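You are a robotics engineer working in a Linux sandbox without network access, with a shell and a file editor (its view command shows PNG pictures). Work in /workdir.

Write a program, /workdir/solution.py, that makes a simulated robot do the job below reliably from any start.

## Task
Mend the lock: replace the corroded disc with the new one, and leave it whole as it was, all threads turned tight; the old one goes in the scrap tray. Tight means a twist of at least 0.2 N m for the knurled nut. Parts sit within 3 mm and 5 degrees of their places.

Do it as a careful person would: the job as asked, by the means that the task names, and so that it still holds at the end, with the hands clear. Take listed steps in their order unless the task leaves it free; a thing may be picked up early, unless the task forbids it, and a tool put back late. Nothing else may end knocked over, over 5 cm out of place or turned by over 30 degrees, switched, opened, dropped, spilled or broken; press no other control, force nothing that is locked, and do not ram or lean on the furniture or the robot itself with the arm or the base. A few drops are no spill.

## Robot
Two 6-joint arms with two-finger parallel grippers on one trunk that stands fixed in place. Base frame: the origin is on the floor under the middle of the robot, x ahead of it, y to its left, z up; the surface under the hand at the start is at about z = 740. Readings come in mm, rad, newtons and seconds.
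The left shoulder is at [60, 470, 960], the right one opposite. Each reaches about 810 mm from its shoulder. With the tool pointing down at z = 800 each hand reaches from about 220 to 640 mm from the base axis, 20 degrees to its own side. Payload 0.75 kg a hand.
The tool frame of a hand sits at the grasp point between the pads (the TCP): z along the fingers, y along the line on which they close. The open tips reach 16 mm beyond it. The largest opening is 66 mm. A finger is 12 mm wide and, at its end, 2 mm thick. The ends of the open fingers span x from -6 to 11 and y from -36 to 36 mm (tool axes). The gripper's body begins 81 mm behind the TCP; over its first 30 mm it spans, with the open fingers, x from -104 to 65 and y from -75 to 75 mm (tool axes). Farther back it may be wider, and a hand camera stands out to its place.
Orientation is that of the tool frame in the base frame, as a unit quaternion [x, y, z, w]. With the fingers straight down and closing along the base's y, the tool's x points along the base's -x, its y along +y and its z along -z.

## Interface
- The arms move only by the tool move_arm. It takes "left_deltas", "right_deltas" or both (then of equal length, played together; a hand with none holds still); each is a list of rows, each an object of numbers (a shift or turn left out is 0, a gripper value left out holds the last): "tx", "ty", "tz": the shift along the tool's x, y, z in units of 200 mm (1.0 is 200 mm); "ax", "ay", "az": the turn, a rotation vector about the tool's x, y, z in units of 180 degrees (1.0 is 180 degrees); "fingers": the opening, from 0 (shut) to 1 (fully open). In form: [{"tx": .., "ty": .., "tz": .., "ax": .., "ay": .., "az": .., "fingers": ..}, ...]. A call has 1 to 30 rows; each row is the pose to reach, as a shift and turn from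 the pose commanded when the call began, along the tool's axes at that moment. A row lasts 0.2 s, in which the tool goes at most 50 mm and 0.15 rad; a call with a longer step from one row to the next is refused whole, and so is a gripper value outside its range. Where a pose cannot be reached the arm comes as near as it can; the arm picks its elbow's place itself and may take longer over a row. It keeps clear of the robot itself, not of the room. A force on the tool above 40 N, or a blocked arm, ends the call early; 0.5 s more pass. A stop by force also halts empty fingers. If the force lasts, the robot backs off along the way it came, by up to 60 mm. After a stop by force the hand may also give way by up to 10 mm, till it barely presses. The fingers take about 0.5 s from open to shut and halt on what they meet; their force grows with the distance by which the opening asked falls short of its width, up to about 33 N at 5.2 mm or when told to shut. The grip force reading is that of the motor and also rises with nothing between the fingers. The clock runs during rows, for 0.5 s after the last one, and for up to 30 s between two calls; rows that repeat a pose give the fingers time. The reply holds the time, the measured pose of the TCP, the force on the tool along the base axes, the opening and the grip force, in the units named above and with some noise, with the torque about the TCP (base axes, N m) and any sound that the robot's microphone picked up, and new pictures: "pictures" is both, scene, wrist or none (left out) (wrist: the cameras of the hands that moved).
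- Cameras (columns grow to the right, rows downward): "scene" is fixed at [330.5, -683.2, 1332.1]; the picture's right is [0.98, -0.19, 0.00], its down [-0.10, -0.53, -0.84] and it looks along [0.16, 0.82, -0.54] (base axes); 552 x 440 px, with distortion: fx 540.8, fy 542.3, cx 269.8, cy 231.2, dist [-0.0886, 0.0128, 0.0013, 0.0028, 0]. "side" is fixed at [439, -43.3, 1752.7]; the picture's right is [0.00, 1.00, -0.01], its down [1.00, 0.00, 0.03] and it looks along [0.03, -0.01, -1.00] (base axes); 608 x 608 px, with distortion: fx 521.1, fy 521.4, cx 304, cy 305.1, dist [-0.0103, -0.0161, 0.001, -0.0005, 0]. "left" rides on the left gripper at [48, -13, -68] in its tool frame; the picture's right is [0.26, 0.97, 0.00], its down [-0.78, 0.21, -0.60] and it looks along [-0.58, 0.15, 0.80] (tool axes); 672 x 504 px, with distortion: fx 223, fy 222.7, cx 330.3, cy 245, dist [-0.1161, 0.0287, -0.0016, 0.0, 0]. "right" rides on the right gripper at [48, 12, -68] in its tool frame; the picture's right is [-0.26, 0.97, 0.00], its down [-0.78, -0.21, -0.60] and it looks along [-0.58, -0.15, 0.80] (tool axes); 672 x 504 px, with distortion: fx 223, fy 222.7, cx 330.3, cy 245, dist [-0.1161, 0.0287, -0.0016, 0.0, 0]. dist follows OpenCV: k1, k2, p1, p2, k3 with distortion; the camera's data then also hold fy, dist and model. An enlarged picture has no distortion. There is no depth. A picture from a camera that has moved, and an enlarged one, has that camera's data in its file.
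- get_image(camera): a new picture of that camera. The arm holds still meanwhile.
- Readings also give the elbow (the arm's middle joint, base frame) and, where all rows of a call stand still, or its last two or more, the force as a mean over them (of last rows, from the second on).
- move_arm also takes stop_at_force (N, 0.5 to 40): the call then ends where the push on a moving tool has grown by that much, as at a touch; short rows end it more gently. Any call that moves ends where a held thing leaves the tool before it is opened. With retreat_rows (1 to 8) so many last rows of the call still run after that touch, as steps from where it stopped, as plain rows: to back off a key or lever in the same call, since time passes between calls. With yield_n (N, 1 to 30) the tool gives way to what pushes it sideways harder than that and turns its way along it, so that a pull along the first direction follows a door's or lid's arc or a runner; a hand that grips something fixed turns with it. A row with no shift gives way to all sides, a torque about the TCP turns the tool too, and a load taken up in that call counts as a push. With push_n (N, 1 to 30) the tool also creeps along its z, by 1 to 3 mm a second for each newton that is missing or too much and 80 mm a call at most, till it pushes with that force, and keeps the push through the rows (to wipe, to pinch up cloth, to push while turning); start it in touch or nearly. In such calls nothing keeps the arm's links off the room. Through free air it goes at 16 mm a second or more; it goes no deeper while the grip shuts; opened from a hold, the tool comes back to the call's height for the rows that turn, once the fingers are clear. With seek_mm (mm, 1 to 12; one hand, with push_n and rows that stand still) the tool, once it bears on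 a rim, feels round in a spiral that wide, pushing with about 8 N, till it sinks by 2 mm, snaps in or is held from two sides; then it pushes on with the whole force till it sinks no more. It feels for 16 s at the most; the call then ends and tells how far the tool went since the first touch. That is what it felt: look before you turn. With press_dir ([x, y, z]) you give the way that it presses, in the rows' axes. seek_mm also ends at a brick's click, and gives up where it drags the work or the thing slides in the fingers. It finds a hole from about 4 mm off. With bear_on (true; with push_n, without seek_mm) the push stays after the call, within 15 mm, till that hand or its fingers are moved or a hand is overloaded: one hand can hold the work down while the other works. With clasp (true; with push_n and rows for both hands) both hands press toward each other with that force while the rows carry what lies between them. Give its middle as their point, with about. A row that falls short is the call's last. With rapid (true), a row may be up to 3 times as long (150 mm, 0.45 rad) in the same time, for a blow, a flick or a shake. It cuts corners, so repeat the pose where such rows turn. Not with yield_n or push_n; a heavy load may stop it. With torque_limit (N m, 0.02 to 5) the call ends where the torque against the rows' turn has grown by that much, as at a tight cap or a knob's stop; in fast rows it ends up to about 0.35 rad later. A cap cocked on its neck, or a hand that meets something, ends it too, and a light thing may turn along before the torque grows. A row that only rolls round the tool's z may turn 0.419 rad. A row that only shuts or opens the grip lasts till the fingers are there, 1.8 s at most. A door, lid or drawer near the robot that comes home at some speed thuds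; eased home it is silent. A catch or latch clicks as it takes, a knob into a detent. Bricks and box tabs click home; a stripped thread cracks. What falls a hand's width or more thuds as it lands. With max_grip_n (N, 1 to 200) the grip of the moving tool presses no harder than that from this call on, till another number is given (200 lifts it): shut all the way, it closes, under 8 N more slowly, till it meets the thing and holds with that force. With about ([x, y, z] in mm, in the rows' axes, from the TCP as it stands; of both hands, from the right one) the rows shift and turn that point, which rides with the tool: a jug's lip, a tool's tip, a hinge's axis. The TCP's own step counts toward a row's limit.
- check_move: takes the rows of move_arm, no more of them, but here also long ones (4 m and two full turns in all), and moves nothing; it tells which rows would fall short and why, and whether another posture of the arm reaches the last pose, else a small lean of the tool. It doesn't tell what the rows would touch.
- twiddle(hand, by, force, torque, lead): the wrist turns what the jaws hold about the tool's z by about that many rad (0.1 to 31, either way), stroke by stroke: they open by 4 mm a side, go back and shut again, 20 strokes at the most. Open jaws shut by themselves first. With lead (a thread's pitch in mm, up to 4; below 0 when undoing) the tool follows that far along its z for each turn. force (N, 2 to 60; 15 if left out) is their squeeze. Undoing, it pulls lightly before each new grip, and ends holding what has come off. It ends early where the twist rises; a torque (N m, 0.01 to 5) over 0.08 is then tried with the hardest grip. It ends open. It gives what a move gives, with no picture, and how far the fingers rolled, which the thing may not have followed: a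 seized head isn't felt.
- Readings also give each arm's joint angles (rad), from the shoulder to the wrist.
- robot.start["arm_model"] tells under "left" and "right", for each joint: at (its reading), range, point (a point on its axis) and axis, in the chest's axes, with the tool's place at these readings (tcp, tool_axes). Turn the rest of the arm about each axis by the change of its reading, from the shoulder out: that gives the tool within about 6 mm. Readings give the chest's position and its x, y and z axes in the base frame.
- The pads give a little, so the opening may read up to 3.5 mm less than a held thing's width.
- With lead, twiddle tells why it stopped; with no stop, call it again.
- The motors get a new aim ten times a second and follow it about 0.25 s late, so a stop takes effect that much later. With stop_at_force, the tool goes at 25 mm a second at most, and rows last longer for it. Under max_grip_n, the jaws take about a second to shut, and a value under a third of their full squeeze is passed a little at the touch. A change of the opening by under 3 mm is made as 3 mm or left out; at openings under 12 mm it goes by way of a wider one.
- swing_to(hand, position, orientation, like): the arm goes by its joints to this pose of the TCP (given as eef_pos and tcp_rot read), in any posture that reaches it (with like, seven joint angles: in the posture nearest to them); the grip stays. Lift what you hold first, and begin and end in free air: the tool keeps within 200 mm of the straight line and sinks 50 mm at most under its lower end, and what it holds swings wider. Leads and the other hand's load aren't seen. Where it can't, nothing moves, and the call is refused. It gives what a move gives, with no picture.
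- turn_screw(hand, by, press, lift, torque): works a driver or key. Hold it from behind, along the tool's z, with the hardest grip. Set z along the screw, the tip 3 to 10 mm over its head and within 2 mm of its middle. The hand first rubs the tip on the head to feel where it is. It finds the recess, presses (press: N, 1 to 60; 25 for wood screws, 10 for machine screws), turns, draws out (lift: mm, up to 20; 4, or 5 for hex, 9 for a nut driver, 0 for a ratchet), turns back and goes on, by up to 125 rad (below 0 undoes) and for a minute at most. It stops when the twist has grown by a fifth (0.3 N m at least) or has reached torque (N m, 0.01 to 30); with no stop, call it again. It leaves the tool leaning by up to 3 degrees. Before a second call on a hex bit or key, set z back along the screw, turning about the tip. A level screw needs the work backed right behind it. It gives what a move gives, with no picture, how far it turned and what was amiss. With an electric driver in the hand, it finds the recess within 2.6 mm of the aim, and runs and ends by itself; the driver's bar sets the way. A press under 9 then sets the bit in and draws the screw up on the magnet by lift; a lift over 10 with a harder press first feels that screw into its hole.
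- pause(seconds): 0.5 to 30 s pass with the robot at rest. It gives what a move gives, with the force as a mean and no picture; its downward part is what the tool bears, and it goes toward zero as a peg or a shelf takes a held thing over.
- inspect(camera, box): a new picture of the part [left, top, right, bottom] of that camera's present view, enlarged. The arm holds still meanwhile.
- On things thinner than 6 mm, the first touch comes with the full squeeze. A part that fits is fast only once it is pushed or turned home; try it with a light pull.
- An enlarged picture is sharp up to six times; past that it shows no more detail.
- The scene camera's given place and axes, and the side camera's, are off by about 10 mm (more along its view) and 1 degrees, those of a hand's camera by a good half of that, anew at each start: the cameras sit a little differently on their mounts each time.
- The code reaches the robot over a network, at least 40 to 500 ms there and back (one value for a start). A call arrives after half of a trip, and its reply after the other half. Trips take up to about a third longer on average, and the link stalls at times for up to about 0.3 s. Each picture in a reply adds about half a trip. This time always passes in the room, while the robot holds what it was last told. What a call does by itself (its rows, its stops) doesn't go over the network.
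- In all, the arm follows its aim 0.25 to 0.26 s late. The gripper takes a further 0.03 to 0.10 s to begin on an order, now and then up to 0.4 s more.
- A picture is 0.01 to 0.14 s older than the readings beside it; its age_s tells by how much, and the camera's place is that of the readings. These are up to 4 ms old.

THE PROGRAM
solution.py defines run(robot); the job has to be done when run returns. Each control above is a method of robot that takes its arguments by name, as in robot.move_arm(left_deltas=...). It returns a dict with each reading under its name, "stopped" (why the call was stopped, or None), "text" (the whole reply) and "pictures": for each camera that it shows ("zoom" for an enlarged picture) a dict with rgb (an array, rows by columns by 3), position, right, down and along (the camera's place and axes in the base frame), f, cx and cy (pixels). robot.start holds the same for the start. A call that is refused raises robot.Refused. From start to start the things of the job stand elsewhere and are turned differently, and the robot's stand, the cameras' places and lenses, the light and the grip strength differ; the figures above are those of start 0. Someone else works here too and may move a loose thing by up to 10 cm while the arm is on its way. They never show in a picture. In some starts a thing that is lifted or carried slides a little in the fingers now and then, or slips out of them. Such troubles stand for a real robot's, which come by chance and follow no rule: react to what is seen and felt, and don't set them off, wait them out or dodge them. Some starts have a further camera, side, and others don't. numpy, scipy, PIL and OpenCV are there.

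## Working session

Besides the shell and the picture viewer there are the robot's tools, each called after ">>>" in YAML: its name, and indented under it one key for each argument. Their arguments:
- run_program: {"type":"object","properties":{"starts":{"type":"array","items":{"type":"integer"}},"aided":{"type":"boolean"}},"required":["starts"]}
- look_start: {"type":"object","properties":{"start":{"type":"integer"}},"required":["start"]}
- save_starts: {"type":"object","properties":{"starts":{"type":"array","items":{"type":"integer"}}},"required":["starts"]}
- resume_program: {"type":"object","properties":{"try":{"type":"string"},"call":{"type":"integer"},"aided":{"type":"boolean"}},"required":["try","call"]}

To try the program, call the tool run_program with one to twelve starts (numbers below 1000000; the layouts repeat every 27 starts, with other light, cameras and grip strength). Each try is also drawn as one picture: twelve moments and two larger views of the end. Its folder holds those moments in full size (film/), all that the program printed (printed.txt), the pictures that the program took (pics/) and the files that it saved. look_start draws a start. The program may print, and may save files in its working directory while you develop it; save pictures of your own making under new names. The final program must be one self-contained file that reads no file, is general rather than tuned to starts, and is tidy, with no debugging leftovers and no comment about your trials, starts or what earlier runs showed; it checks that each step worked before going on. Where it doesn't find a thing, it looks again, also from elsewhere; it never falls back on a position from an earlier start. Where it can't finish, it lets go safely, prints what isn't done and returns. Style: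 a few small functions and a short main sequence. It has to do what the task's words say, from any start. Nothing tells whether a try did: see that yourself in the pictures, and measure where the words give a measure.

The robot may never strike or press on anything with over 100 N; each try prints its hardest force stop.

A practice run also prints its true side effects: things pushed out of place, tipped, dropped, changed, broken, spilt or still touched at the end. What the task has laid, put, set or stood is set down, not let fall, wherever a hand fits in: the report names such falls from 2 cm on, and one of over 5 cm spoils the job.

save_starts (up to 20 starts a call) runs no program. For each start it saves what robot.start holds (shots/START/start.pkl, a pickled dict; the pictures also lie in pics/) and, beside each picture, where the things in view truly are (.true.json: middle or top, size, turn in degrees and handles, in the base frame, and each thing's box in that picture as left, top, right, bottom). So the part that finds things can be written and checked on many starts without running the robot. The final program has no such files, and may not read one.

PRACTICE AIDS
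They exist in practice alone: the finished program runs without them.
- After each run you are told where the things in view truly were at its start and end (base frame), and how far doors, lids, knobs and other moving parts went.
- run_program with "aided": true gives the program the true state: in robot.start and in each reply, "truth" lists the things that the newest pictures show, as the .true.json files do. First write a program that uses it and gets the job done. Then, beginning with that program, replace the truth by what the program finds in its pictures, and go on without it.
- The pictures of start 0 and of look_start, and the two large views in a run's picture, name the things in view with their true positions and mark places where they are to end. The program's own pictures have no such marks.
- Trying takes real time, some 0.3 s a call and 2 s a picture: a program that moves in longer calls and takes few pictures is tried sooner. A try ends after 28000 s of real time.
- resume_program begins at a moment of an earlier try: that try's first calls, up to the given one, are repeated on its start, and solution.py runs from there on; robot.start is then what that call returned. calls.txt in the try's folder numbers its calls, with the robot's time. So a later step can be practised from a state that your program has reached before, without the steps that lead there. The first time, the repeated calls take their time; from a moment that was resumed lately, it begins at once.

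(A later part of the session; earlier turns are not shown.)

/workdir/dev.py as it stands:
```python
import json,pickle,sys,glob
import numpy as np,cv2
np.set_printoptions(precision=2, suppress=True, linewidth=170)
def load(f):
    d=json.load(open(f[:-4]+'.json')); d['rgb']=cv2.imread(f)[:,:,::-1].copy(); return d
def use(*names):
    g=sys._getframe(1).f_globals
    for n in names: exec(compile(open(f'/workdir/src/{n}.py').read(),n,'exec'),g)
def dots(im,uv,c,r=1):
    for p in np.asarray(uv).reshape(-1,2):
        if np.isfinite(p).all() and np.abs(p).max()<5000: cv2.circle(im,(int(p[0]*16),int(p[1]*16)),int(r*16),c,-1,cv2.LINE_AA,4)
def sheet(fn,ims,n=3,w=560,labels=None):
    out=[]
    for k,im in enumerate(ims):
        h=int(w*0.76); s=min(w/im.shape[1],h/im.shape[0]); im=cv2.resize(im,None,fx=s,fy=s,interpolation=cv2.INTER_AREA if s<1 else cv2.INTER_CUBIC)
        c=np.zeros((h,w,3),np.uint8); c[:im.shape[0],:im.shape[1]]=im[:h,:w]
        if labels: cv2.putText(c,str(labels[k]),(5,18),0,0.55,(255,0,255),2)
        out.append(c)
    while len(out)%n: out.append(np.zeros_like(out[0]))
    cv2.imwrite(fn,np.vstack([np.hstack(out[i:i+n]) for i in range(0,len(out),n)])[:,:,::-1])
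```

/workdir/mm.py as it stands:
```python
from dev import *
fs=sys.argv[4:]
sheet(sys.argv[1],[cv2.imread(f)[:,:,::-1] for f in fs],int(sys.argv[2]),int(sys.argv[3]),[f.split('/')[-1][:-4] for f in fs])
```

```bash
cd /workdir && cat src/parts.py src/edges.py
```

```text
# Colours against the table's own, as logarithms: red over green, green over blue, and green. Gleam pales some.
TINTS = {"table": [(0, 0, 0)], "shade": [(0.04, 0.1, -0.45)], "paper": [(-0.03, -0.14, 0.07)],
         "wood": [(0.22, 0.3, -0.6)], "orange": [(0.44, 0.72, -0.42), (0.4, 0.48, -0.38), (0.2, 0.2, -0.15)],
         "green": [(-0.54, 0.06, -0.5)], "brass": [(0.26, 0.89, -0.71), (0.16, 0.78, -0.2), (0.03, 0.36, 0.05)],
         "red": [(1.05, -0.04, -1.14)], "grey": [(0.02, -0.06, -0.45)], "black": [(0, -0.13, -1.1)]}


@dataclass(eq=False)
class Kind:
    """A sort of thing. Its origin is the middle of its underside; x points to its key, a notch or a mark."""
    name: str
    colours: tuple
    body: list
    key: Solid = None
    under: tuple = ()       # what shows only when it has toppled
    rings: tuple = (0, 0)   # radius of a hub or bore that tells its top, or its underside, from the other
    hold: float = 0.0       # height of the fingertips on it
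    width: float = 0.0
    opening: float = 0.0
    headings: tuple = tuple(range(-180, 180, 10))       # ways in which it lies firmly in the fingers
    on_lock: tuple = ()     # those that suit on the lock, where not all do
    catch: float = 0.0      # height over its seat at which it meets the tip of its pin
    rest: float = 0.0       # height over its seat to which it slides by itself
    righted: "Kind" = None  # of a toppled part: what a quarter turn back about its y axis makes of it

    @property
    def solids(self):
        return self.body + [self.key] * (self.key is not None)

    @property
    def size(self):
        """Half its depth, half its length, and its height."""
        return np.vstack([solid.corners for solid in self.body]).max(0)

    @property
    def proper(self):
        """The same sort of thing, the right way up."""
        return self if self.righted is None else self.righted.proper

    @property
    def oblong(self):
        return self.size[1] > 1.2 * self.size[0]

    def bulk(self, margin=0.0):
        """A plain solid round it."""
        depth, length, height = self.size + margin
        return Solid(block(depth, length, -margin, height) if self.oblong
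                     else drum((depth, -margin), (depth, height), count=16))


def face(corners, cue, spacing=1.0):
    """A flat mark, hole or face on a part, which hides nothing."""
    return Solid([(x, y, z - k) for x, y, z in corners for k in (0, 0.01)], cue, spacing, opaque=False)


def slot(inner, outer, half, height):
    return [(x, y, height) for x in (inner, outer) for y in (-half, half)]


def disc(name, colour, cue):
    body = [Solid(drum((15, 0), (15, 9)), cue, 1.5), Solid(drum((7, 9), (7, 12))),
            face(drum((15, 9.02)), ANY, 1.5), face(drum((3.5, 12.02), count=20), ANY)]
    under = (face(drum((15, -0.02)), ANY, 1.5), face(drum((3.5, -0.02), count=20), ANY))
    return Kind(name, (colour,), body, face(slot(9.5, 14.8, 2.5, 9.05), ANY, 0.6), under, rings=(7, 0),
                hold=3.5, width=30, opening=38, headings=tuple(np.arange(-157.5, 180, 45)), on_lock=(-67.5, 67.5),
                catch=27)


DISC, NEW_DISC = disc("disc", "brass", ANY), disc("new disc", "brass", WARM)
OLD_DISC = disc("corroded disc", "green", COOL)
KNOB = Kind("knob", ("orange",),
            body=[Solid(drum((12.62, 0), (12.62, 10.5), (12.23, 14.8), (11.76, 16.42), (10.8, 17)), WARM, 1.5)],
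            key=face(slot(3.0, 11.0, 0.94, 17.2), COOL, 0.6),
            under=(face(drum((3.2, -0.05), count=20), DARK), face(drum((12.7, 11.4)), ANY, 1.5)),
            rings=(0, 3.2), hold=4.5, width=25, opening=40, catch=9, rest=1.3)
NUT = Kind("nut", ("grey", "shade"),
           body=[Solid(drum((14, 4), (14, 14)), ANY, 2.5), face(drum((13.9, 14.05)), ANY, 1.5),
                 face(drum((3.25, 14.05), count=20), DARK)],
           under=(Solid(drum((8.9, 0), (8.9, 4)), ANY, 1.5), face(drum((13.9, 3.95)), ANY, 1.5),
                  face(drum((3.25, -0.05), count=20), ANY)),
           rings=(0, 8.9), hold=6, width=28, opening=42, catch=11, rest=6)
COVER = Kind("cover", ("black", "grey"), [Solid(block(26.75, 104.1, 0, 17.5), DULL, 3)], hold=4, width=54, opening=66,
             headings=(-90, 90), catch=12.5)
TRAY = Kind("scrap tray", ("red",), [Solid(block(45, 60, 0, 22))])
TRAY_FLOOR = 4.0

# The lock's own frame lies on the table under the middle of the cover; y runs from the nut to the knobs.
DISC_SEAT, COVER_SEAT, NUT_SEAT, KNOB_SEAT = 33.0, 32.0, 50.0, 51.0
WOOD = Solid(block(41.2, 124.8, 0, 27.5, (28.4, 0.9)), WARM, 3)
WOOD_BULK = Solid(WOOD.corners)
SHUT = Solid(block(26.75, 104.1, 29, 49.5), DULL, 3)
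LID = face(block(26.5, 103.85, 49.65), ANY, 3)
PLATE = Solid(block(26.7, 104, 29, 32.3), COOL, 3)
FENCE = Solid([(x, y, z) for x in (19.2, 23) for y in (-60.5, 88.4) for z in (32, 35.1)], DARK, 3)
PIN = [Solid(drum((3, 33), (3, 58.5), (2, 60), count=16)), face(drum((2, 60.1), count=16), ANY, 0.7)]
BARE_STUD = Solid(drum((3, 49.6), (3, 58.5), (2, 60), y=STUD, count=16), BRIGHT, 0.5)
LOCK_BULK = [WOOD, Solid(block(12, 148, 0, 8)), Solid(block(27, 104, 0, 35)),
             *(Solid(drum((4, 0), (4, 62), y=y, count=8)) for y in (*SPINDLES, STUD))]


def placed(solids, place):
    return [Solid(carried(place, solid.corners), solid.cue, solid.spacing, solid.opaque) for solid in solids]


def attitudes(kind):
    """A round part as it stands, as it lies on its side with its top toward x, and as it lies upside down."""
    radius, _, height = kind.size
    whole = [*kind.body, *kind.under]
    side = replace(kind, body=placed(whole, pose((-height / 2, 0, radius), turn([0, np.pi / 2, 0]))), key=None,
                   hold=radius - 5, headings=(0, 180), righted=kind)
    flipped = replace(kind, body=placed(whole, pose((0, 0, height), turn([0, np.pi, 0]))), key=None,
                      hold=4, headings=KNOB.headings, righted=side)
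    return kind, side, flipped


def matcher(view, solids, others, numerals=None):
    """What a fit goes by: the outline of these solids and, given their height, the cover's numerals."""
    def match(seen, reach):
        matches = edge_matches(view, seen, outline(solids, seen, others), reach)
        if numerals is None:
            return matches
        above = [solid for solid in solids if solid.top > numerals + 1]
        return np.vstack([matches, numeral_matches(view, seen, numerals, [(above, seen), *others], 1.5 * reach)])
    return match


def keyed(view, seen, kind, others):
    """The part turned about its axis to where its notch or mark shows best."""
    edges = kind.key.outline(inverse(seen)[:3, 3])
    turned, merits = [seen @ upright((0, 0, 0), yaw) for yaw in np.radians(np.arange(0, 360, 2))], []
    for option in turned:
        spots, normals = across(view, option, edges)
        width = 0.6 * view.focal[0] / option[2, 3]
        inner, outer = view.sample(spots - width * normals), view.sample(spots + width * normals)
        clear = np.minimum(np.linalg.norm(inner - outer, axis=1) / 25, 1) * agreement(inner, outer, edges[:, 6:])
        merits.append(np.mean(clear * (edges[:, 0] < edges[:, 0].max() - 0.1)))
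    merits = np.array(merits) * ~hidden(np.array([carried(option, edges[:, :3].mean(0)) for option in turned]), others)
    return turned[merits.argmax()]


def fit_part(view, start, kind, others, reach, tilt):
    """A part's pose in the camera's frame, from a start within reach (mm), and the share of its outline that shows."""
    middle, scale = (0, 0, kind.size[2] / 2), view.focal[0] / start[2, 3]
    shifts = lattice((reach, reach, min(reach, 6)), max(0.6, reach / 12))
    seen, _ = best_shift(view, start, outline(kind.body, start, others), shifts, max(3, max(0.8, reach / 20) * scale))
    match = matcher(view, kind.body, others, 18 if kind is COVER else None)
    leeway = [4, 4, 4, tilt, tilt, 0.08 if kind.oblong else 1e-3]
    seen, share = fit(view, seen, match, leeway, (14, 9, 6, 4, 3), middle)
    if kind.key is None or share < 0.3:
        return seen, share
    seen, leeway = keyed(view, seen, kind, others), [1, 1, 1, tilt / 3, tilt / 3, 0.1]
    return fit(view, seen, matcher(view, kind.solids, others), leeway, (4, 3, 3), middle)[0], share


def shows_ring(view, seen, radius, height):
    """Whether an edge runs along a fair share of this circle on a part."""
    circles = np.reshape(drum(*[(r, height) for r in radius + np.arange(-1.3, 1.4, 0.2)], count=120), (-1, 120, 3))
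    tones = cv2.blur(view.sample(view.pixels(carried(seen, circles))), (7, 1))
    return np.percentile(np.linalg.norm(tones[3:] - tones[:-3], axis=2).max(0), 70) > 8.5


def recognise(view, start, kind, others, reach, loose, any_way):
    """The way of lying, and the pose, with which a part best explains a picture; and the share of it that was found."""
    guesses = [(kind, np.eye(4))]
    if kind is COVER and loose:
        # Its numerals repeat from one spindle to the next, so it is tried at each such shift.
        ends = [upright((0, k * (SPINDLES[0] - SPINDLES[1]), 0), yaw) for k in (0, -1, 1, -2, 2) for yaw in (0, np.pi)]
        middle, rolls = pose(UP * kind.size[2] / 2), (0, -0.2, 0.2, -0.4, 0.4) if any_way else [0]
        guesses = [(kind, end @ middle @ pose(axes=turn([0, roll, 0])) @ inverse(middle))
                   for end in ends for roll in rolls]
    elif any_way:
        proper, side, flipped = attitudes(kind.proper)
        ringed, plain = (proper, flipped) if proper.rings[0] else (flipped, proper)
        seen = fit_part(view, start, ringed, others, reach, 0.03)[0]
        guesses = [(ringed if shows_ring(view, seen, max(kind.rings), ringed.size[2]) else plain, np.eye(4))]
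        guesses += [(side, upright((0, 0, 0), yaw)) for yaw in np.radians(np.arange(0, 360, 15))]
    options = []
    for kind, shift in guesses:
        seen, share = fit_part(view, start @ shift, kind, others, reach, 0.1 if kind is COVER and any_way else 0.03)
        numerals = len(numeral_matches(view, seen, 18, others, 2)) / 2 if kind is COVER else 3
        share *= numerals >= 3
        options.append((share + numerals / 30, kind, seen, share))
    return max(options, key=lambda option: option[0])[1:]


ANY, WARM, COOL, DARK, BRIGHT, DULL = (0, 0), (1, 0), (-1, 0), (0, -1), (0, 1), (-1, -0.3)


def line(start, end, spacing, cue):
    """Points along an edge: place, direction, and how the inside differs (warmth, brightness)."""
    length = np.linalg.norm(end - start)
    count = max(1, round(length / spacing))
    share = (np.arange(count)[:, None] + 0.5) / count
    return np.c_[start + share * (end - start), np.tile([*(end - start) / length, *cue], (count, 1))]


class Solid:
    """A convex body. It hides what lies behind it and, given a cue, lends its outline to a fit."""

    def __init__(self, corners, cue=None, spacing=2.0, opaque=True):
        self.corners, self.cue, self.spacing, self.opaque = np.array(corners, float), cue, spacing, opaque
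        hull = ConvexHull(self.corners)
        self.planes = np.unique(hull.equations.round(6), axis=0)
        self.facets, self.top = hull.equations, self.corners[:, 2].max()
        self.seams = np.array([(a, b, *np.delete(hull.simplices[a], k))
                               for a, others in enumerate(hull.neighbors) for k, b in enumerate(others) if a < b])

    def outline(self, eye):
        facing = self.facets[:, :3] @ eye + self.facets[:, 3] > 0
        edges = [np.zeros((0, 8))]
        for _, _, i, j in self.seams[facing[self.seams[:, 0]] != facing[self.seams[:, 1]]]:
            a, b = self.corners[i], self.corners[j]
            if np.cross(a - eye, b - eye) @ (self.corners.mean(0) - eye) < 0:
                a, b = b, a
            edges.append(line(a, b, self.spacing, self.cue))
        return np.vstack(edges)

    def distance(self, points):
        return (points @ self.planes[:, :3].T + self.planes[:, 3]).max(1).min()

    def hides(self, eye, points):
        slope = (points - eye) @ self.planes[:, :3].T
        cross = -(self.planes[:, :3] @ eye + self.planes[:, 3]) / np.where(np.abs(slope) < 1e-9, 1e-9, slope)
        enter = np.where(slope < 0, cross, 0).max(1)
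        leave = np.where(slope >= 0, cross, np.inf).min(1)
        return (enter < leave) & (enter < 1 - 0.3 / np.linalg.norm(points - eye, axis=1))


def block(half_x, half_y, *levels):
    """Corners of a box; a level is a height, or a height and how far the sides are drawn in there."""
    levels = [level if np.ndim(level) else (level, 0) for level in levels]
    return [(a * (half_x - inset), b * (half_y - inset), z) for a in (-1, 1) for b in (-1, 1) for z, inset in levels]


def drum(*rings, y=0.0, count=40):
    """Corners of a turned part from its rings (radius, height)."""
    angles = np.arange(count) * 2 * np.pi / count
    return [(r * np.cos(a), y + r * np.sin(a), z) for r, z in rings for a in angles]


def hidden(points, others):
    """Which points (camera's frame) lie behind other things, each given as (solids, pose)."""
    blocked = np.zeros(len(points), bool)
    for solids, seen in others:
        back = inverse(seen)
        for solid in solids:
            if solid.opaque:
                blocked |= solid.hides(back[:3, 3], carried(back, points))
    return blocked


def outline(solids, seen, others=()):
    """The edges of a thing that show in this pose, in the thing's frame."""
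    eye = inverse(seen)[:3, 3]
    edges = []
    for solid in solids:
        if solid.cue is not None:
            own = solid.outline(eye)
            rest = [([other for other in solids if other is not solid], seen), *others]
            points = carried(seen, own[:, :3])
            edges.append(own[~hidden(points, rest) & (points[:, 2] > 10)])
    return np.vstack(edges)


def across(view, seen, edges):
    """Where edges lie in the picture, and the direction out of the thing."""
    spots = view.pixels(carried(seen, edges[:, :3]))
    along = unit(view.pixels(carried(seen, edges[:, :3] + 0.1 * edges[:, 3:6])) - spots)
    return spots, along[:, ::-1] * [1, -1]


def agreement(inner, outer, cues):
    """From -1 to 1: how well the colours on the two sides of edges differ in the way of their cues."""
    def traits(tone):
        return np.stack([(tone[..., 0] - tone[..., 2]) / tone.sum(-1) * 25, np.log(tone.sum(-1)) * 5], -1)

    change = traits(inner) - traits(outer)
    told = np.abs(cues).sum(-1) > 0
    return np.clip(np.where(told, (change * cues).sum(-1), np.abs(change).sum(-1)), -1, 1)


def edge_offsets(view, spots, normals, cues, reach):
    """How far out from each spot the nearest edge of the right kind lies, and how clear it is."""
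    steps = np.arange(-reach - 3, reach + 4.0)
    tracks = spots[:, None] + steps[None, :, None] * normals[:, None]
    sideways = normals[:, None, ::-1] * [1, -1]
    profile = sum(view.sample(tracks + k * sideways) for k in (-2.0, 0.0, 2.0)) / 3
    change = np.linalg.norm(profile[:, 3:-1] - profile[:, 1:-3], axis=2) / 2
    before, here, after = change[:, :-2], change[:, 1:-1], change[:, 2:]
    clear = np.maximum(agreement(profile[:, :-6], profile[:, 6:], cues[:, None]), 0) * np.minimum(here / 5, 1)
    clear *= (here >= before) & (here > after) & (clear > 0.15)
    best = (clear * here ** 0.25 * np.exp(-(steps[3:-3] / reach) ** 2)).argmax(1)
    a, b, c, clear = (values[np.arange(len(spots)), best] for values in (before, here, after, clear))
    return steps[3:-3][best] + np.clip(0.5 * (a - c) / np.minimum(a - 2 * b + c, -1e-6), -0.5, 0.5), clear


def edge_matches(view, seen, edges, reach):
    """Rows of: point on the thing, pixel that it should lie on, direction in which that counts, trust."""
    spots, normals = across(view, seen, edges)
    shown = view.shows(spots, 5)
    if not shown.any():
        return np.zeros((0, 8))
    edges, spots, normals = edges[shown], spots[shown], normals[shown]
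    offsets, clear = edge_offsets(view, spots, normals, edges[:, 6:], reach)
    return np.c_[edges[:, :3], spots + offsets[:, None] * normals, normals, clear]


def misses(view, seen, matches):
    return ((view.pixels(carried(seen, matches[:, :3])) - matches[:, 3:5]) * matches[:, 5:7]).sum(1)


def fit(view, start, match, leeway, reaches, pivot=(0, 0, 0)):
    """Move a thing's pose (in the camera's frame) till it lies on what match(pose, reach) finds.

    leeway says how far the start may be wrong (mm and rad, about the pivot, along the thing's axes).
    Returns the pose and the share of the thing's features that were found where they belong.
    """
    def moved(step):
        return start @ pose(pivot) @ nudge(step) @ pose(np.negative(pivot))

    step, share, firmness = np.zeros(6), 0.0, np.array(leeway, float) ** -2
    for reach in reaches:
        matches = match(moved(step), reach)
        if len(matches) < 10:
            return start, 0.0
        miss, scale = misses(view, moved(step), matches), max(0.7, reach / 3)
        slopes = np.array([(misses(view, moved(step + probe), matches) - miss) / probe.max()
                           for probe in np.diag([1e-2] * 3 + [1e-4] * 3)]).T
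        change = np.zeros(6)
        for widen in (3, 2, 1.5, 1, 1, 1, 1, 1):
            weight = matches[:, 7] / (1 + ((miss + slopes @ change) / (widen * scale)) ** 2) ** 2 / (2 * scale ** 2)
            change = -np.linalg.solve(slopes.T @ (slopes * weight[:, None]) + np.diag(firmness),
                                      slopes.T @ (weight * miss) + firmness * step)
        step = step + change
        share = np.mean((matches[:, 7] > 0) & (np.abs(misses(view, moved(step), matches)) < 1.5))
    return moved(step), share


def best_shift(view, start, edges, shifts, width):
    """The pose, of these shifts along the thing's axes, at which its edges agree best with the picture."""
    if len(edges) < 10:
        return start, 0.0
    edges = edges[::1 + len(edges) // 200]
    _, normals = across(view, start, edges)
    spots = view.pixels(carried(start, edges[:, :3]) + (shifts @ start[:3, :3].T)[:, None])
    merit = agreement(view.sample(spots - width * normals), view.sample(spots + width * normals), edges[:, 6:])
    merit = (merit * view.shows(spots)).mean(1)
    return start @ pose(shifts[merit.argmax()]), merit.max()


def lattice(reach, spacing):
    spans = [np.arange(-(r // spacing), r // spacing + 1) * spacing for r in reach]
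    return np.stack(np.meshgrid(*spans, indexing="ij"), -1).reshape(-1, 3)
```

```bash
cd /workdir && cat src/hand.py; ls runs/049_start552 | head -80
```

```text
TIPS = pose((3.6, 0, 16))
WRIST, REACH, HIGH = 216.0, 584.0, 905.0
ROW_KEYS = ("tx", "ty", "tz", "ax", "ay", "az")
FULL_OPENING = 66.0
STIFFNESS = np.array([170, 170, 220, 120, 120, 15]) * 1000.0
# How far (mrad) each joint's aim has to lead it, backward and forward, to get it over its friction and its load:
# a fixed part, and one for every 100 mm that the upper arm, the forearm and the hand reach out.
LEADS = np.array([
    [(-2.5, 0, 0, 0), (-13, -9.5, -5, -0.8), (-9.6, 0, -1, -1.7), (-3, 0, 0, 0), (-4.4, 0, 0, -1), (-4, 0, 0, 0)],
    [(2.5, 0, 0, 0), (6, -2.6, -2.1, -1.6), (5.6, 0, -2, -4.1), (3, 0, 0, 0), (3.4, 0, 0, -2.1), (4, 0, 0, 0)]])


class Trouble(Exception):
    """A step did not work."""


class OutOfRange(Trouble):
    """A move was not made, as the arm can't go that way."""


class Lost(Trouble):
    """A thing was looked for all over the table, in vain."""


def hull(opening):
    """Points on the outside of a hand: fingers, body, bracket and camera."""
    fingers = [(x, side * (opening / 2 + 3 + 0.47 * back), -back) for back in (0, 10, 20, 35, 55, 74)
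               for x in (-6 - 0.37 * back, 0, 6 + 0.2 * back) for side in (-1, 1)]
    body = [(x, y, -97) for x in (-40, 0, 40) for y in (-75, -40, 0, 40, 75)]
    bracket = [(x, y, z) for x, z in ((-70, -97), (-108, -97), (-145, -125)) for y in (-30, 0, 30)]
    camera = [(x, y, z) for x, z in ((30, -88), (56, -72), (75, -100)) for y in (-32, -16, 0, 16, 32)]
    return np.array(fingers + body + bracket + camera, float)


def clearance(place, opening, obstacles):
    """How far a hand in this pose keeps from those obstacles that stand higher than its fingertips."""
    points = carried(place, hull(opening))
    return min([solid.distance(points) for solid in obstacles if solid.top > place[2, 3]], default=np.inf)


class Hand:
    """One arm with its camera. Poses are those of the point between the fingertips, as it truly lies."""

    def __init__(self, robot, side):
        start = robot.start
        self.robot, self.side = robot, side
        self.chain = Chain(start["arm_model"][side], pose(start["chest position"], np.array(start["chest axes"]).T))
        self.chain.tool = self.chain.tool @ TIPS
        self.shoulder = self.chain.points[1]
        self.bones = np.linalg.norm(np.diff(self.chain.points[[1, 2, 4]], axis=0), axis=1)
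        self.note(start)
        self.aim, self.bias = self.joints.copy(), np.zeros((2, 6))
        self.lens = View(start["pictures"][side])
        self.mount = self.read_mount = inverse(self.lens.read) @ self.read
        self.error = self.high_error = np.zeros(6)
        self.part = self.load = None
        self.adrift = False

    def note(self, reply):
        axes = Rotation.from_quat(reply[self.side + "_tcp_rot"]).as_matrix()
        self.note_pose(pose(reply[self.side + "_eef_pos"], axes) @ TIPS,
                       np.array(reply[self.side + "_joint angles"])[Chain.MOVING])
        self.opening = reply[self.side + "_grip_width"]
        self.force = np.array(reply[self.side + "_force"])
        self.torque = np.array(reply[self.side + "_torque"])
        self.text = reply.get("text", "")

    def note_pose(self, read, coarse):
        fine = self.chain.solve(read, coarse)
        self.read, self.joints = read, coarse if fine is None or np.abs(fine - coarse).max() > 0.05 else fine

    def arm(self, place):
        """From the shoulder to the wrist."""
        return place[:3, 3] - WRIST * place[:3, 2] - self.shoulder

    def swivel(self, place):
        """The turn about the vertical from straight ahead to where the arm points."""
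        x, y = unit(self.arm(place)[:2])
        return np.array([[x, -y, 0], [y, x, 0], [0, 0, 1]])

    def twist(self, place):
        """How far the hand is turned about the vertical from where the arm points."""
        return yaw_of(self.swivel(place).T @ -place[:3, :3])

    def error_at(self, read):
        """Shift and turn from a pose as read to the true one; high up, they are those found from the lookouts."""
        high = np.clip((read[2, 3] - HIGH) / 50, 0, 1)
        return ((1 - high) * self.error + high * self.high_error).reshape(2, 3) @ self.swivel(read).T

    def truly(self, read):
        shift, twist = self.error_at(read)
        return pose(read[:3, 3] + shift, turn(twist) @ read[:3, :3])

    def as_read(self, true):
        read = true
        for _ in range(3):
            shift, twist = self.error_at(read)
            read = pose(true[:3, 3] - shift, turn(-twist) @ true[:3, :3])
        return read

    def correct(self, true, read):
        self.error = (gap(read, true).reshape(2, 3) @ self.swivel(read)).ravel()

    @property
    def now(self):
        return self.truly(self.read)

    @property
    def eye(self):
        return self.now @ inverse(self.mount)

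    @property
    def holding(self):
        return self.part is not None and self.opening > self.part.kind.width / 2

    def strain(self, goal):
        """How awkward a pose is for the arm; infinite out of reach, and where the wrist would be straight."""
        if np.linalg.norm(self.arm(goal)) > REACH + 30 or abs(self.twist(goal)) > 1.95:
            return np.inf
        read, (upper, fore) = self.as_read(goal), self.bones
        arm = self.arm(read)
        span, out = np.linalg.norm(arm), np.linalg.norm(arm[:2])
        if span > REACH or out < 190:
            return np.inf
        forearm = np.arctan2(arm[2], out) - np.arccos((span ** 2 + fore ** 2 - upper ** 2) / (2 * span * fore))
        bend = wrapped(forearm - np.arctan2(read[2, 2], read[:2, 2] @ arm[:2] / out))
        if bend < 0.3:
            return np.inf
        return self.twist(goal) ** 2 + (max(span - REACH + 30, 0) / 12) ** 2 + (max(0.55 - bend, 0) / 0.12) ** 2

    def leads(self, joints):
        """The least and the greatest lead of each joint in this posture."""
        links = self.chain.frames(joints)
        places = [carried(links[k], self.chain.points[k]) for k in (1, 2, 4)] + [(links[-1] @ self.chain.tool)[:3, 3]]
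        reaches = np.diff(places, axis=0)[:, :2] @ unit((places[2] - places[0])[:2]) / 100
        return np.sort(LEADS @ np.r_[1, reaches] / 1000 + self.bias, axis=0)

    def obey(self, call, aim, **arguments):
        """Makes a call that moves the arm to this aim. After a stop, the commanded pose is unknown."""
        try:
            reply = call(**arguments)
        except self.robot.Refused as refusal:
            raise OutOfRange(f"the {self.side} arm refused a move: {refusal}")
        self.note(reply)
        self.aim = np.array(aim)
        LOG(self, 'send', reply)  # DEV
        if reply["stopped"]:
            self.aim, self.adrift = self.joints.copy(), True
            raise Trouble(f"the {self.side} arm was stopped: {reply['stopped']}")
        if self.part is not None and not self.holding:
            raise Trouble(f"the {self.part.kind.name} slipped out of the {self.side} hand")

    def send(self, aims, opening=None, **options):
        """Plays these joint aims, one a row."""
        back = TIPS @ inverse(self.chain.pose(self.aim))
        rows = []
        for aim in aims:
            step = gap(np.eye(4), back @ self.chain.pose(aim) @ inverse(TIPS))
            rows.append(dict(zip(ROW_KEYS, (step / ([200] * 3 + [np.pi] * 3)).tolist())))
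            if opening is not None:
                rows[-1]["fingers"] = min(1.0, opening / FULL_OPENING)
        self.obey(self.robot.move_arm, aims[-1], **{self.side + "_deltas": rows}, **options)

    def easy_aim(self, joints):
        return joints + self.leads(joints).mean(0)

    def swing(self, aim):
        """Goes by the joints to this aim, which is then known to be the commanded one."""
        tool = self.chain.pose(aim) @ inverse(TIPS)
        self.obey(self.robot.swing_to, aim, hand=self.side, position=tool[:3, 3].tolist(),
                  orientation=Rotation.from_matrix(tool[:3, :3]).as_quat().tolist(), like=np.insert(aim, 2, 0).tolist())
        self.adrift = False

    def joints_for(self, goal, near, slack=0.0):
        """Joint angles for a pose, which may be drawn in toward the shoulder by slack to get within reach."""
        read = self.as_read(goal)
        arm = self.arm(read)
        read[:2, 3] -= unit(arm[:2]) * np.clip(np.linalg.norm(arm) - REACH - 10, 0, slack)
        joints = self.chain.solve(read, near)
        if joints is None or joints[2] < 0.3:
            raise OutOfRange(f"the {self.side} arm does not reach {goal[:3, 3].round()}")
        return joints

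    def course(self, goals, pace, spin):
        """Joint angles, one set a row, along straight lines through these poses."""
        course, start = [self.joints], self.now
        for goal in goals:
            step = gap(start, goal)
            rows = int(np.ceil(1.3 * max(np.linalg.norm(step[:3]) / pace, np.linalg.norm(step[3:]) / spin, 0.5)))
            for share in np.arange(1, rows + 1) / rows:
                eased = share - 0.6 * np.sin(2 * np.pi * share) / (2 * np.pi) if rows > 2 else share
                course.append(self.joints_for(between(start, goal, eased), course[-1], 150 * (share < 1)))
            start = goal
        return np.array(course)

    def aims_along(self, course):
        """Aims that lead each joint through a course by as much as it trails."""
        lead, aims = np.clip(self.aim - self.joints, *self.leads(self.joints)), []
        for before, joints in zip(course, course[1:]):
            low, high = self.leads(joints)
            wanted = np.clip(lead + (joints - before) * 500 * (high - low), low, high)
            if np.abs(wanted - lead)[1] > 0.02 or not aims:
                aims.append(before + lead + 0.75 * (wanted - lead))
            lead = wanted
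            aims.append(joints + lead)
        return aims

    def move(self, *goals, pace=25.0, spin=0.09, opening=None, free=True, **options):
        """Goes through these poses; free means that nothing is touched, so that the arm shows how it trails."""
        course = self.course(goals, pace, spin)
        aims, most = self.aims_along(course), 0.4 if options.get("rapid") else 0.14
        aims = list(short_steps(self.chain, self.aim, aims + aims[-1:] * 2 * free, most))
        for first in range(0, len(aims), 30):
            self.send(aims[first:first + 30], opening, **options)
        if free and not self.adrift:
            pushed = np.isclose(self.aim - course[-1], self.leads(course[-1]))
            late = np.clip(course[-1] - self.joints, -0.01, 0.01) * (0.1, 0.25, 0.15, 0, 0.1, 0)
            self.bias = np.clip(self.bias + pushed * late, -0.012, 0.012)

    def lower(self, goal):
        """Goes on straight down in short steps, to the height of this pose or till something bears the hand."""
        free = self.force[2]
        for _ in range(int((self.now[2, 3] - goal[2, 3]) / 2.5) + 4):
            above = self.now[2, 3] - goal[2, 3]
            if above < 0.7 or self.force[2] > free + 3.5:
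                return
            step = np.linalg.solve(self.chain.slopes(self.joints)[0], np.r_[-UP * np.clip(above, 1.5, 3), 0, 0, 0])
            self.send([self.aim + step] * 3)

    def push_down(self, newtons):
        """Presses harder by about this much, and gives way to what pushes sideways."""
        push = np.r_[self.force[:2] / 2, -newtons]
        self.send([self.aim + self.chain.slopes(self.joints)[0][:3].T @ push / STIFFNESS] * 2)

    def seek(self):
        """Presses lightly down and feels round for a pin. After that, the commanded pose is only roughly known."""
        with contextlib.suppress(Trouble):
            self.send([self.aim] * 3, push_n=8, seek_mm=4, press_dir=(-self.now[2, :3]).tolist())
        self.relax()
        self.aim, self.adrift = self.easy_aim(self.joints), True

    def relax(self):
        """Gives way till the hand barely pushes or pulls."""
        for _ in range(8):
            if np.linalg.norm(self.force) < 8:
                break
            self.push_down(np.clip(2 - self.force[2], -8, 8))

    def tug(self):
        """Pulls gently at what the hand holds, and tells whether that is fast."""
        start = self.now[2, 3]
        for _ in range(14):
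            self.push_down(-3)
            SAY('tug', round(self.now[2, 3] - start, 1), self.force)  # DEV
            if self.now[2, 3] > start + 4.5:
                return False
            if self.force[2] < -11:
                break
        self.relax()
        return True

    def grip(self, opening, force=200):
        self.send([self.aim] * 3, opening, max_grip_n=force)

    def look(self, points=None, margin=0):
        """A picture from this hand, enlarged round these points of the room."""
        if points is None:
            view = View(self.robot.get_image(camera=self.side)["pictures"][self.side])
        else:
            size = self.lens.size
            spots = np.clip(self.lens.pixels(carried(inverse(self.eye), points)), 0, size)
            low, high = spots.min(0) - margin, spots.max(0) + margin
            half = size * np.clip(((high - low) / size).max(), 1 / 6, 0.62) / 2
            middle = np.clip((low + high) / 2, half, size - half)
            box = [int(edge) for edge in (*middle - half, *middle + half)]
            view = View(self.robot.inspect(camera=self.side, box=box)["pictures"]["zoom"])
        self.note_pose(view.read @ self.read_mount, self.joints)
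        LOG(self, 'look', view)  # DEV
        return view

    def fingers(self):
        return fingers_in_view(self.mount, self.opening)

    def in_the_way(self):
        """The fingers and what they hold, as things that hide others."""
        if self.part is None:
            return self.fingers()
        return self.fingers() + [([self.part.kind.bulk(1)], self.mount @ self.load)]

    def find_fingers(self):
        """Learns how the camera sits on the hand, from the fingertips in its picture."""
        edges = finger_edges(self.opening)
        view = self.look(carried(self.now, edges[:, :3]), 40)
        for spacing, width in ((1.5, 8), (1.35, 5), (1.2, 4)):
            start, _ = best_shift(view, self.mount, edges, lattice((18, 15, 21), spacing), width)
            mount, share = fit(view, start, lambda seen, reach: edge_matches(view, seen, edges, reach),
                               [10] * 3 + [0.005] * 3, (12, 8, 5, 3, 2))
            DRAW(view, mount, edge_matches(view, mount, edges, 2), f'fingers {share:.2f} {inverse(mount)[:3,3]}')  # DEV
            if share > 0.85:
                self.mount = mount
                return True
        return False

    def see_load(self):
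        """Measures how the part lies in the fingers; tells whether it shows there as it should."""
        kind = self.part.kind
        view = self.look(carried(self.now @ self.load, block(*np.minimum(kind.size[:2] + 5, 48), 0, kind.size[2])), 10)
        for reach in (4, 12):
            seen, share = fit_part(view, self.mount @ self.load, kind, self.fingers(), reach, 0.04)
            NOTE_LOAD(self, view, seen, share, 1.0)  # DEV
            if share > 0.5:
                self.load = inverse(self.mount) @ seen
                return True
        return False
calls.txt
d0002_001.jpg
d0004_002.jpg
d0027_003.jpg
d0029_004.jpg
d0030_005.jpg
d0032_006.jpg
d0036_007.jpg
d0049_008.jpg
d0051_009.jpg
d0052_010.jpg
d0054_011.jpg
d0058_012.jpg
d0073_013.jpg
d0075_014.jpg
d0076_015.jpg
d0078_016.jpg
d0083_017.jpg
d0097_018.jpg
d0101_019.jpg
d0103_020.jpg
d0178_021.jpg
d0186_022.jpg
d0190_023.jpg
d0195_024.jpg
d0196_025.jpg
d0197_026.jpg
d0203_027.jpg
d0204_028.jpg
d0210_029.jpg
d0211_030.jpg
d0212_031.jpg
d0218_032.jpg
d0219_033.jpg
d0220_034.jpg
d0226_035.jpg
d0227_036.jpg
d0228_037.jpg
d0229_038.jpg
dev.txt
film
film.png
log.pkl
pics
printed.txt
solution.py
start.pkl
states.pkl
```

```bash
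cd /workdir && python3 mm.py v/b.png 3 560 runs/049_start552/d0178_021.jpg runs/049_start552/d0186_022.jpg runs/049_start552/d0190_023.jpg runs/049_start552/d0196_025.jpg runs/049_start552/d0197_026.jpg runs/049_start552/d0227_036.jpg; grep -n -A60 "tug" runs/049_start552/dev.txt | cut -c1-220 | head -120
```

```text
68:[179] tug 1.6 [-1.3 -0.4 -3.9]
69-[180] !! right t 372.3 [472.3 -44.  817.2] F [ 0.6  0.2 -0.6] w 0.0 stopped in row 2 (right hand): the held thing left the tool; the commanded pose is now the measured one []
70-[180] TROUBLE the right arm was stopped: stopped in row 2 (right hand): the held thing left the tool; the commanded pose is now the measured one 
71-[183] grasp knob right 1.4 49.0 0.35
72-[186]   sight r 12 0.64 [ 1.2  0.3 -1.1] [-0.1 -0.2 -0.4]
73-[190]   examine nut up 0.33 [5.  7.3 0.3] [1.3 1.  0. ] at [473.4 -41.9 795.5] -0.8 T[477. -40. 799.] z787.0 y58.0 t18
74-[194] candidate nut 0.67 [ 466. -112.] was [468.4 -49.2]
75-[195]   examine nut side 0.4 [ 9.4 15.9 -5.3] [  0.3  -0.2 105.5] at [475.4 -96.1 733.9] 104.7 T[477. -40. 799.] z787.0 y58.0 t18
76-[195] candidate nut 0.38 [478. -44.] was [468.4 -49.2]
77-[196]   examine nut side 0.61 [-1.6  1.9  4.5] [  -3.5   -1.2 -141.9] at [476.4 -42.1 793.2] -142.7 T[477. -40. 799.] z787.0 y58.0 t18
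78-[196] candidate nut 0.4 [510. -62.] was [468.4 -49.2]
79-[197]   examine nut side 0.87 [-11.4  -1.7   4.4] [ -0.1  -0.1 -89.5] at [498.6 -63.7 743.6] -90.3 T[477. -40. 799.] z787.0 y58.0 t18
80-[197] table grasp inf left False
81-[197] way out 17.10176994102417 [50.  0.]
82-[197] grasp nut left inf 90.0 0.4
83-[197] TROUBLE no hand gets at the nut 
84-[202] candidate nut 0.69 [ 468. -112.] was [498.6 -63.7]
85-[203]   examine nut side 0.45 [ 2.5  8.9 -0.5] [   0.3   -1.1 -145.6] at [ 470.5 -103.1  738.7] 124.1 T[477. -40. 799.] z787.0 y58.0 t18
86-[203] candidate nut 0.41 [514. -84.] was [498.6 -63.7]
87-[204]   examine nut side 0.79 [-12.3   5.9  -1.4] [-0.1 -0.   0. ] at [501.7 -78.1 737.8] -90.2 T[477. -40. 799.] z787.0 y58.0 t18
88-[204] table grasp inf left False
89-[204] way out 13.08461000565725 [ 25.  -43.3]
90-[204] grasp nut left inf 90.0 0.4
91-[204] TROUBLE no hand gets at the nut 
92-[209] candidate nut 0.68 [ 468. -112.] was [501.7 -78. ]
93-[210]   examine nut side 0.38 [-2.9  4.7 -4.6] [  0.1   0.4 151.1] at [ 465.1 -107.3  734.6] 60.8 T[477. -40. 799.] z787.0 y58.0 t18
94-[210] candidate nut 0.45 [476. -40.] was [501.7 -78. ]
95-[211]   examine nut side 0.6 [9.  3.9 5.4] [ -2.1   0.9 -47.9] at [485.  -36.1 794.1] -138.2 T[477. -40. 799.] z787.0 y58.0 t18
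96-[211] candidate nut 0.38 [514. -82.] was [501.7 -78. ]
97-[212]   examine nut side 0.73 [-7.1  3.8 -5.8] [ 0.1  0.  45.4] at [506.9 -78.2 733.4] -44.9 T[477. -40. 799.] z787.0 y58.0 t18
98-[212] table grasp inf left False
99-[212] way out 9.954261601215586 [  0. -80.]
100-[212] grasp nut left inf 135.0 0.4
101-[212] TROUBLE no hand gets at the nut 
102-[217] candidate nut 0.69 [ 468. -112.] was [506.9 -78.2]
103-[218]   examine nut side 0.37 [ 0.6  9.3 -2.5] [  0.1  -0.3 134.3] at [ 468.6 -102.7  736.7] 89.4 T[477. -40. 799.] z787.0 y58.0 t18
104-[218] candidate nut 0.53 [480. -38.] was [506.9 -78.2]
105-[219]   examine nut side 0.64 [2.8 0.5 7. ] [ -5.   -0.  -89.9] at [482.8 -37.5 795.7] -134.8 T[477. -40. 799.] z787.0 y58.0 t18
106-[219] candidate nut 0.44 [518. -26.] was [506.9 -78.2]
107-[220]   examine nut side 1.0 [-16.8   7.8   6.2] [  -1.6    0.2 -103.6] at [501.2 -18.2 745.4] -148.5 T[477. -40. 799.] z787.0 y58.0 t18
108-[220] table grasp inf left False
109-[220] way out 11.835665283297866 [ 43.3 -25. ]
110-[220] grasp nut left inf 32.0 0.4
111-[220] TROUBLE no hand gets at the nut 
112-[225] candidate nut 0.66 [ 468. -112.] was [501.5 -18. ]
113-[226]   examine nut side 0.42 [-0.8  6.5 -6.1] [ -0.   -0.  -99.7] at [ 467.2 -105.5  733.1] 111.8 T[477. -40. 799.] z787.0 y58.0 t18
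114-[226] candidate nut 0.51 [478. -38.] was [501.5 -18. ]
115-[227]   examine nut side 0.62 [-1.7 -4.5  5.1] [-1.7  2.5  5.1] at [476.3 -42.5 793.8] -143.4 T[477. -40. 799.] z787.0 y58.0 t18
116-[227] candidate nut 0.37 [506.  -4.] was [501.5 -18. ]
117-[228]   examine nut side 0.68 [-13.   -0.3  -6.9] [   0.1    0.1 -119.8] at [493.   -4.3 760.7] 91.7 T[477. -40. 799.] z787.0 y58.0 t18
118-[228] candidate nut 0.38 [510. -68.] was [501.5 -18. ]
119-[229]   examine nut side 1.0 [-2.9  3.7 -5.2] [ -0.    0.1 -59.2] at [507.1 -64.3 734. ] 152.3 T[477. -40. 799.] z787.0 y58.0 t18
120-[229] table grasp inf left False
121-[229] way out 21.771046176996038 [ 40.  -69.3]
122-[229] grasp nut left inf -28.0 0.4
123-[229] TROUBLE no hand gets at the nut 
124-[237] END real 569
```

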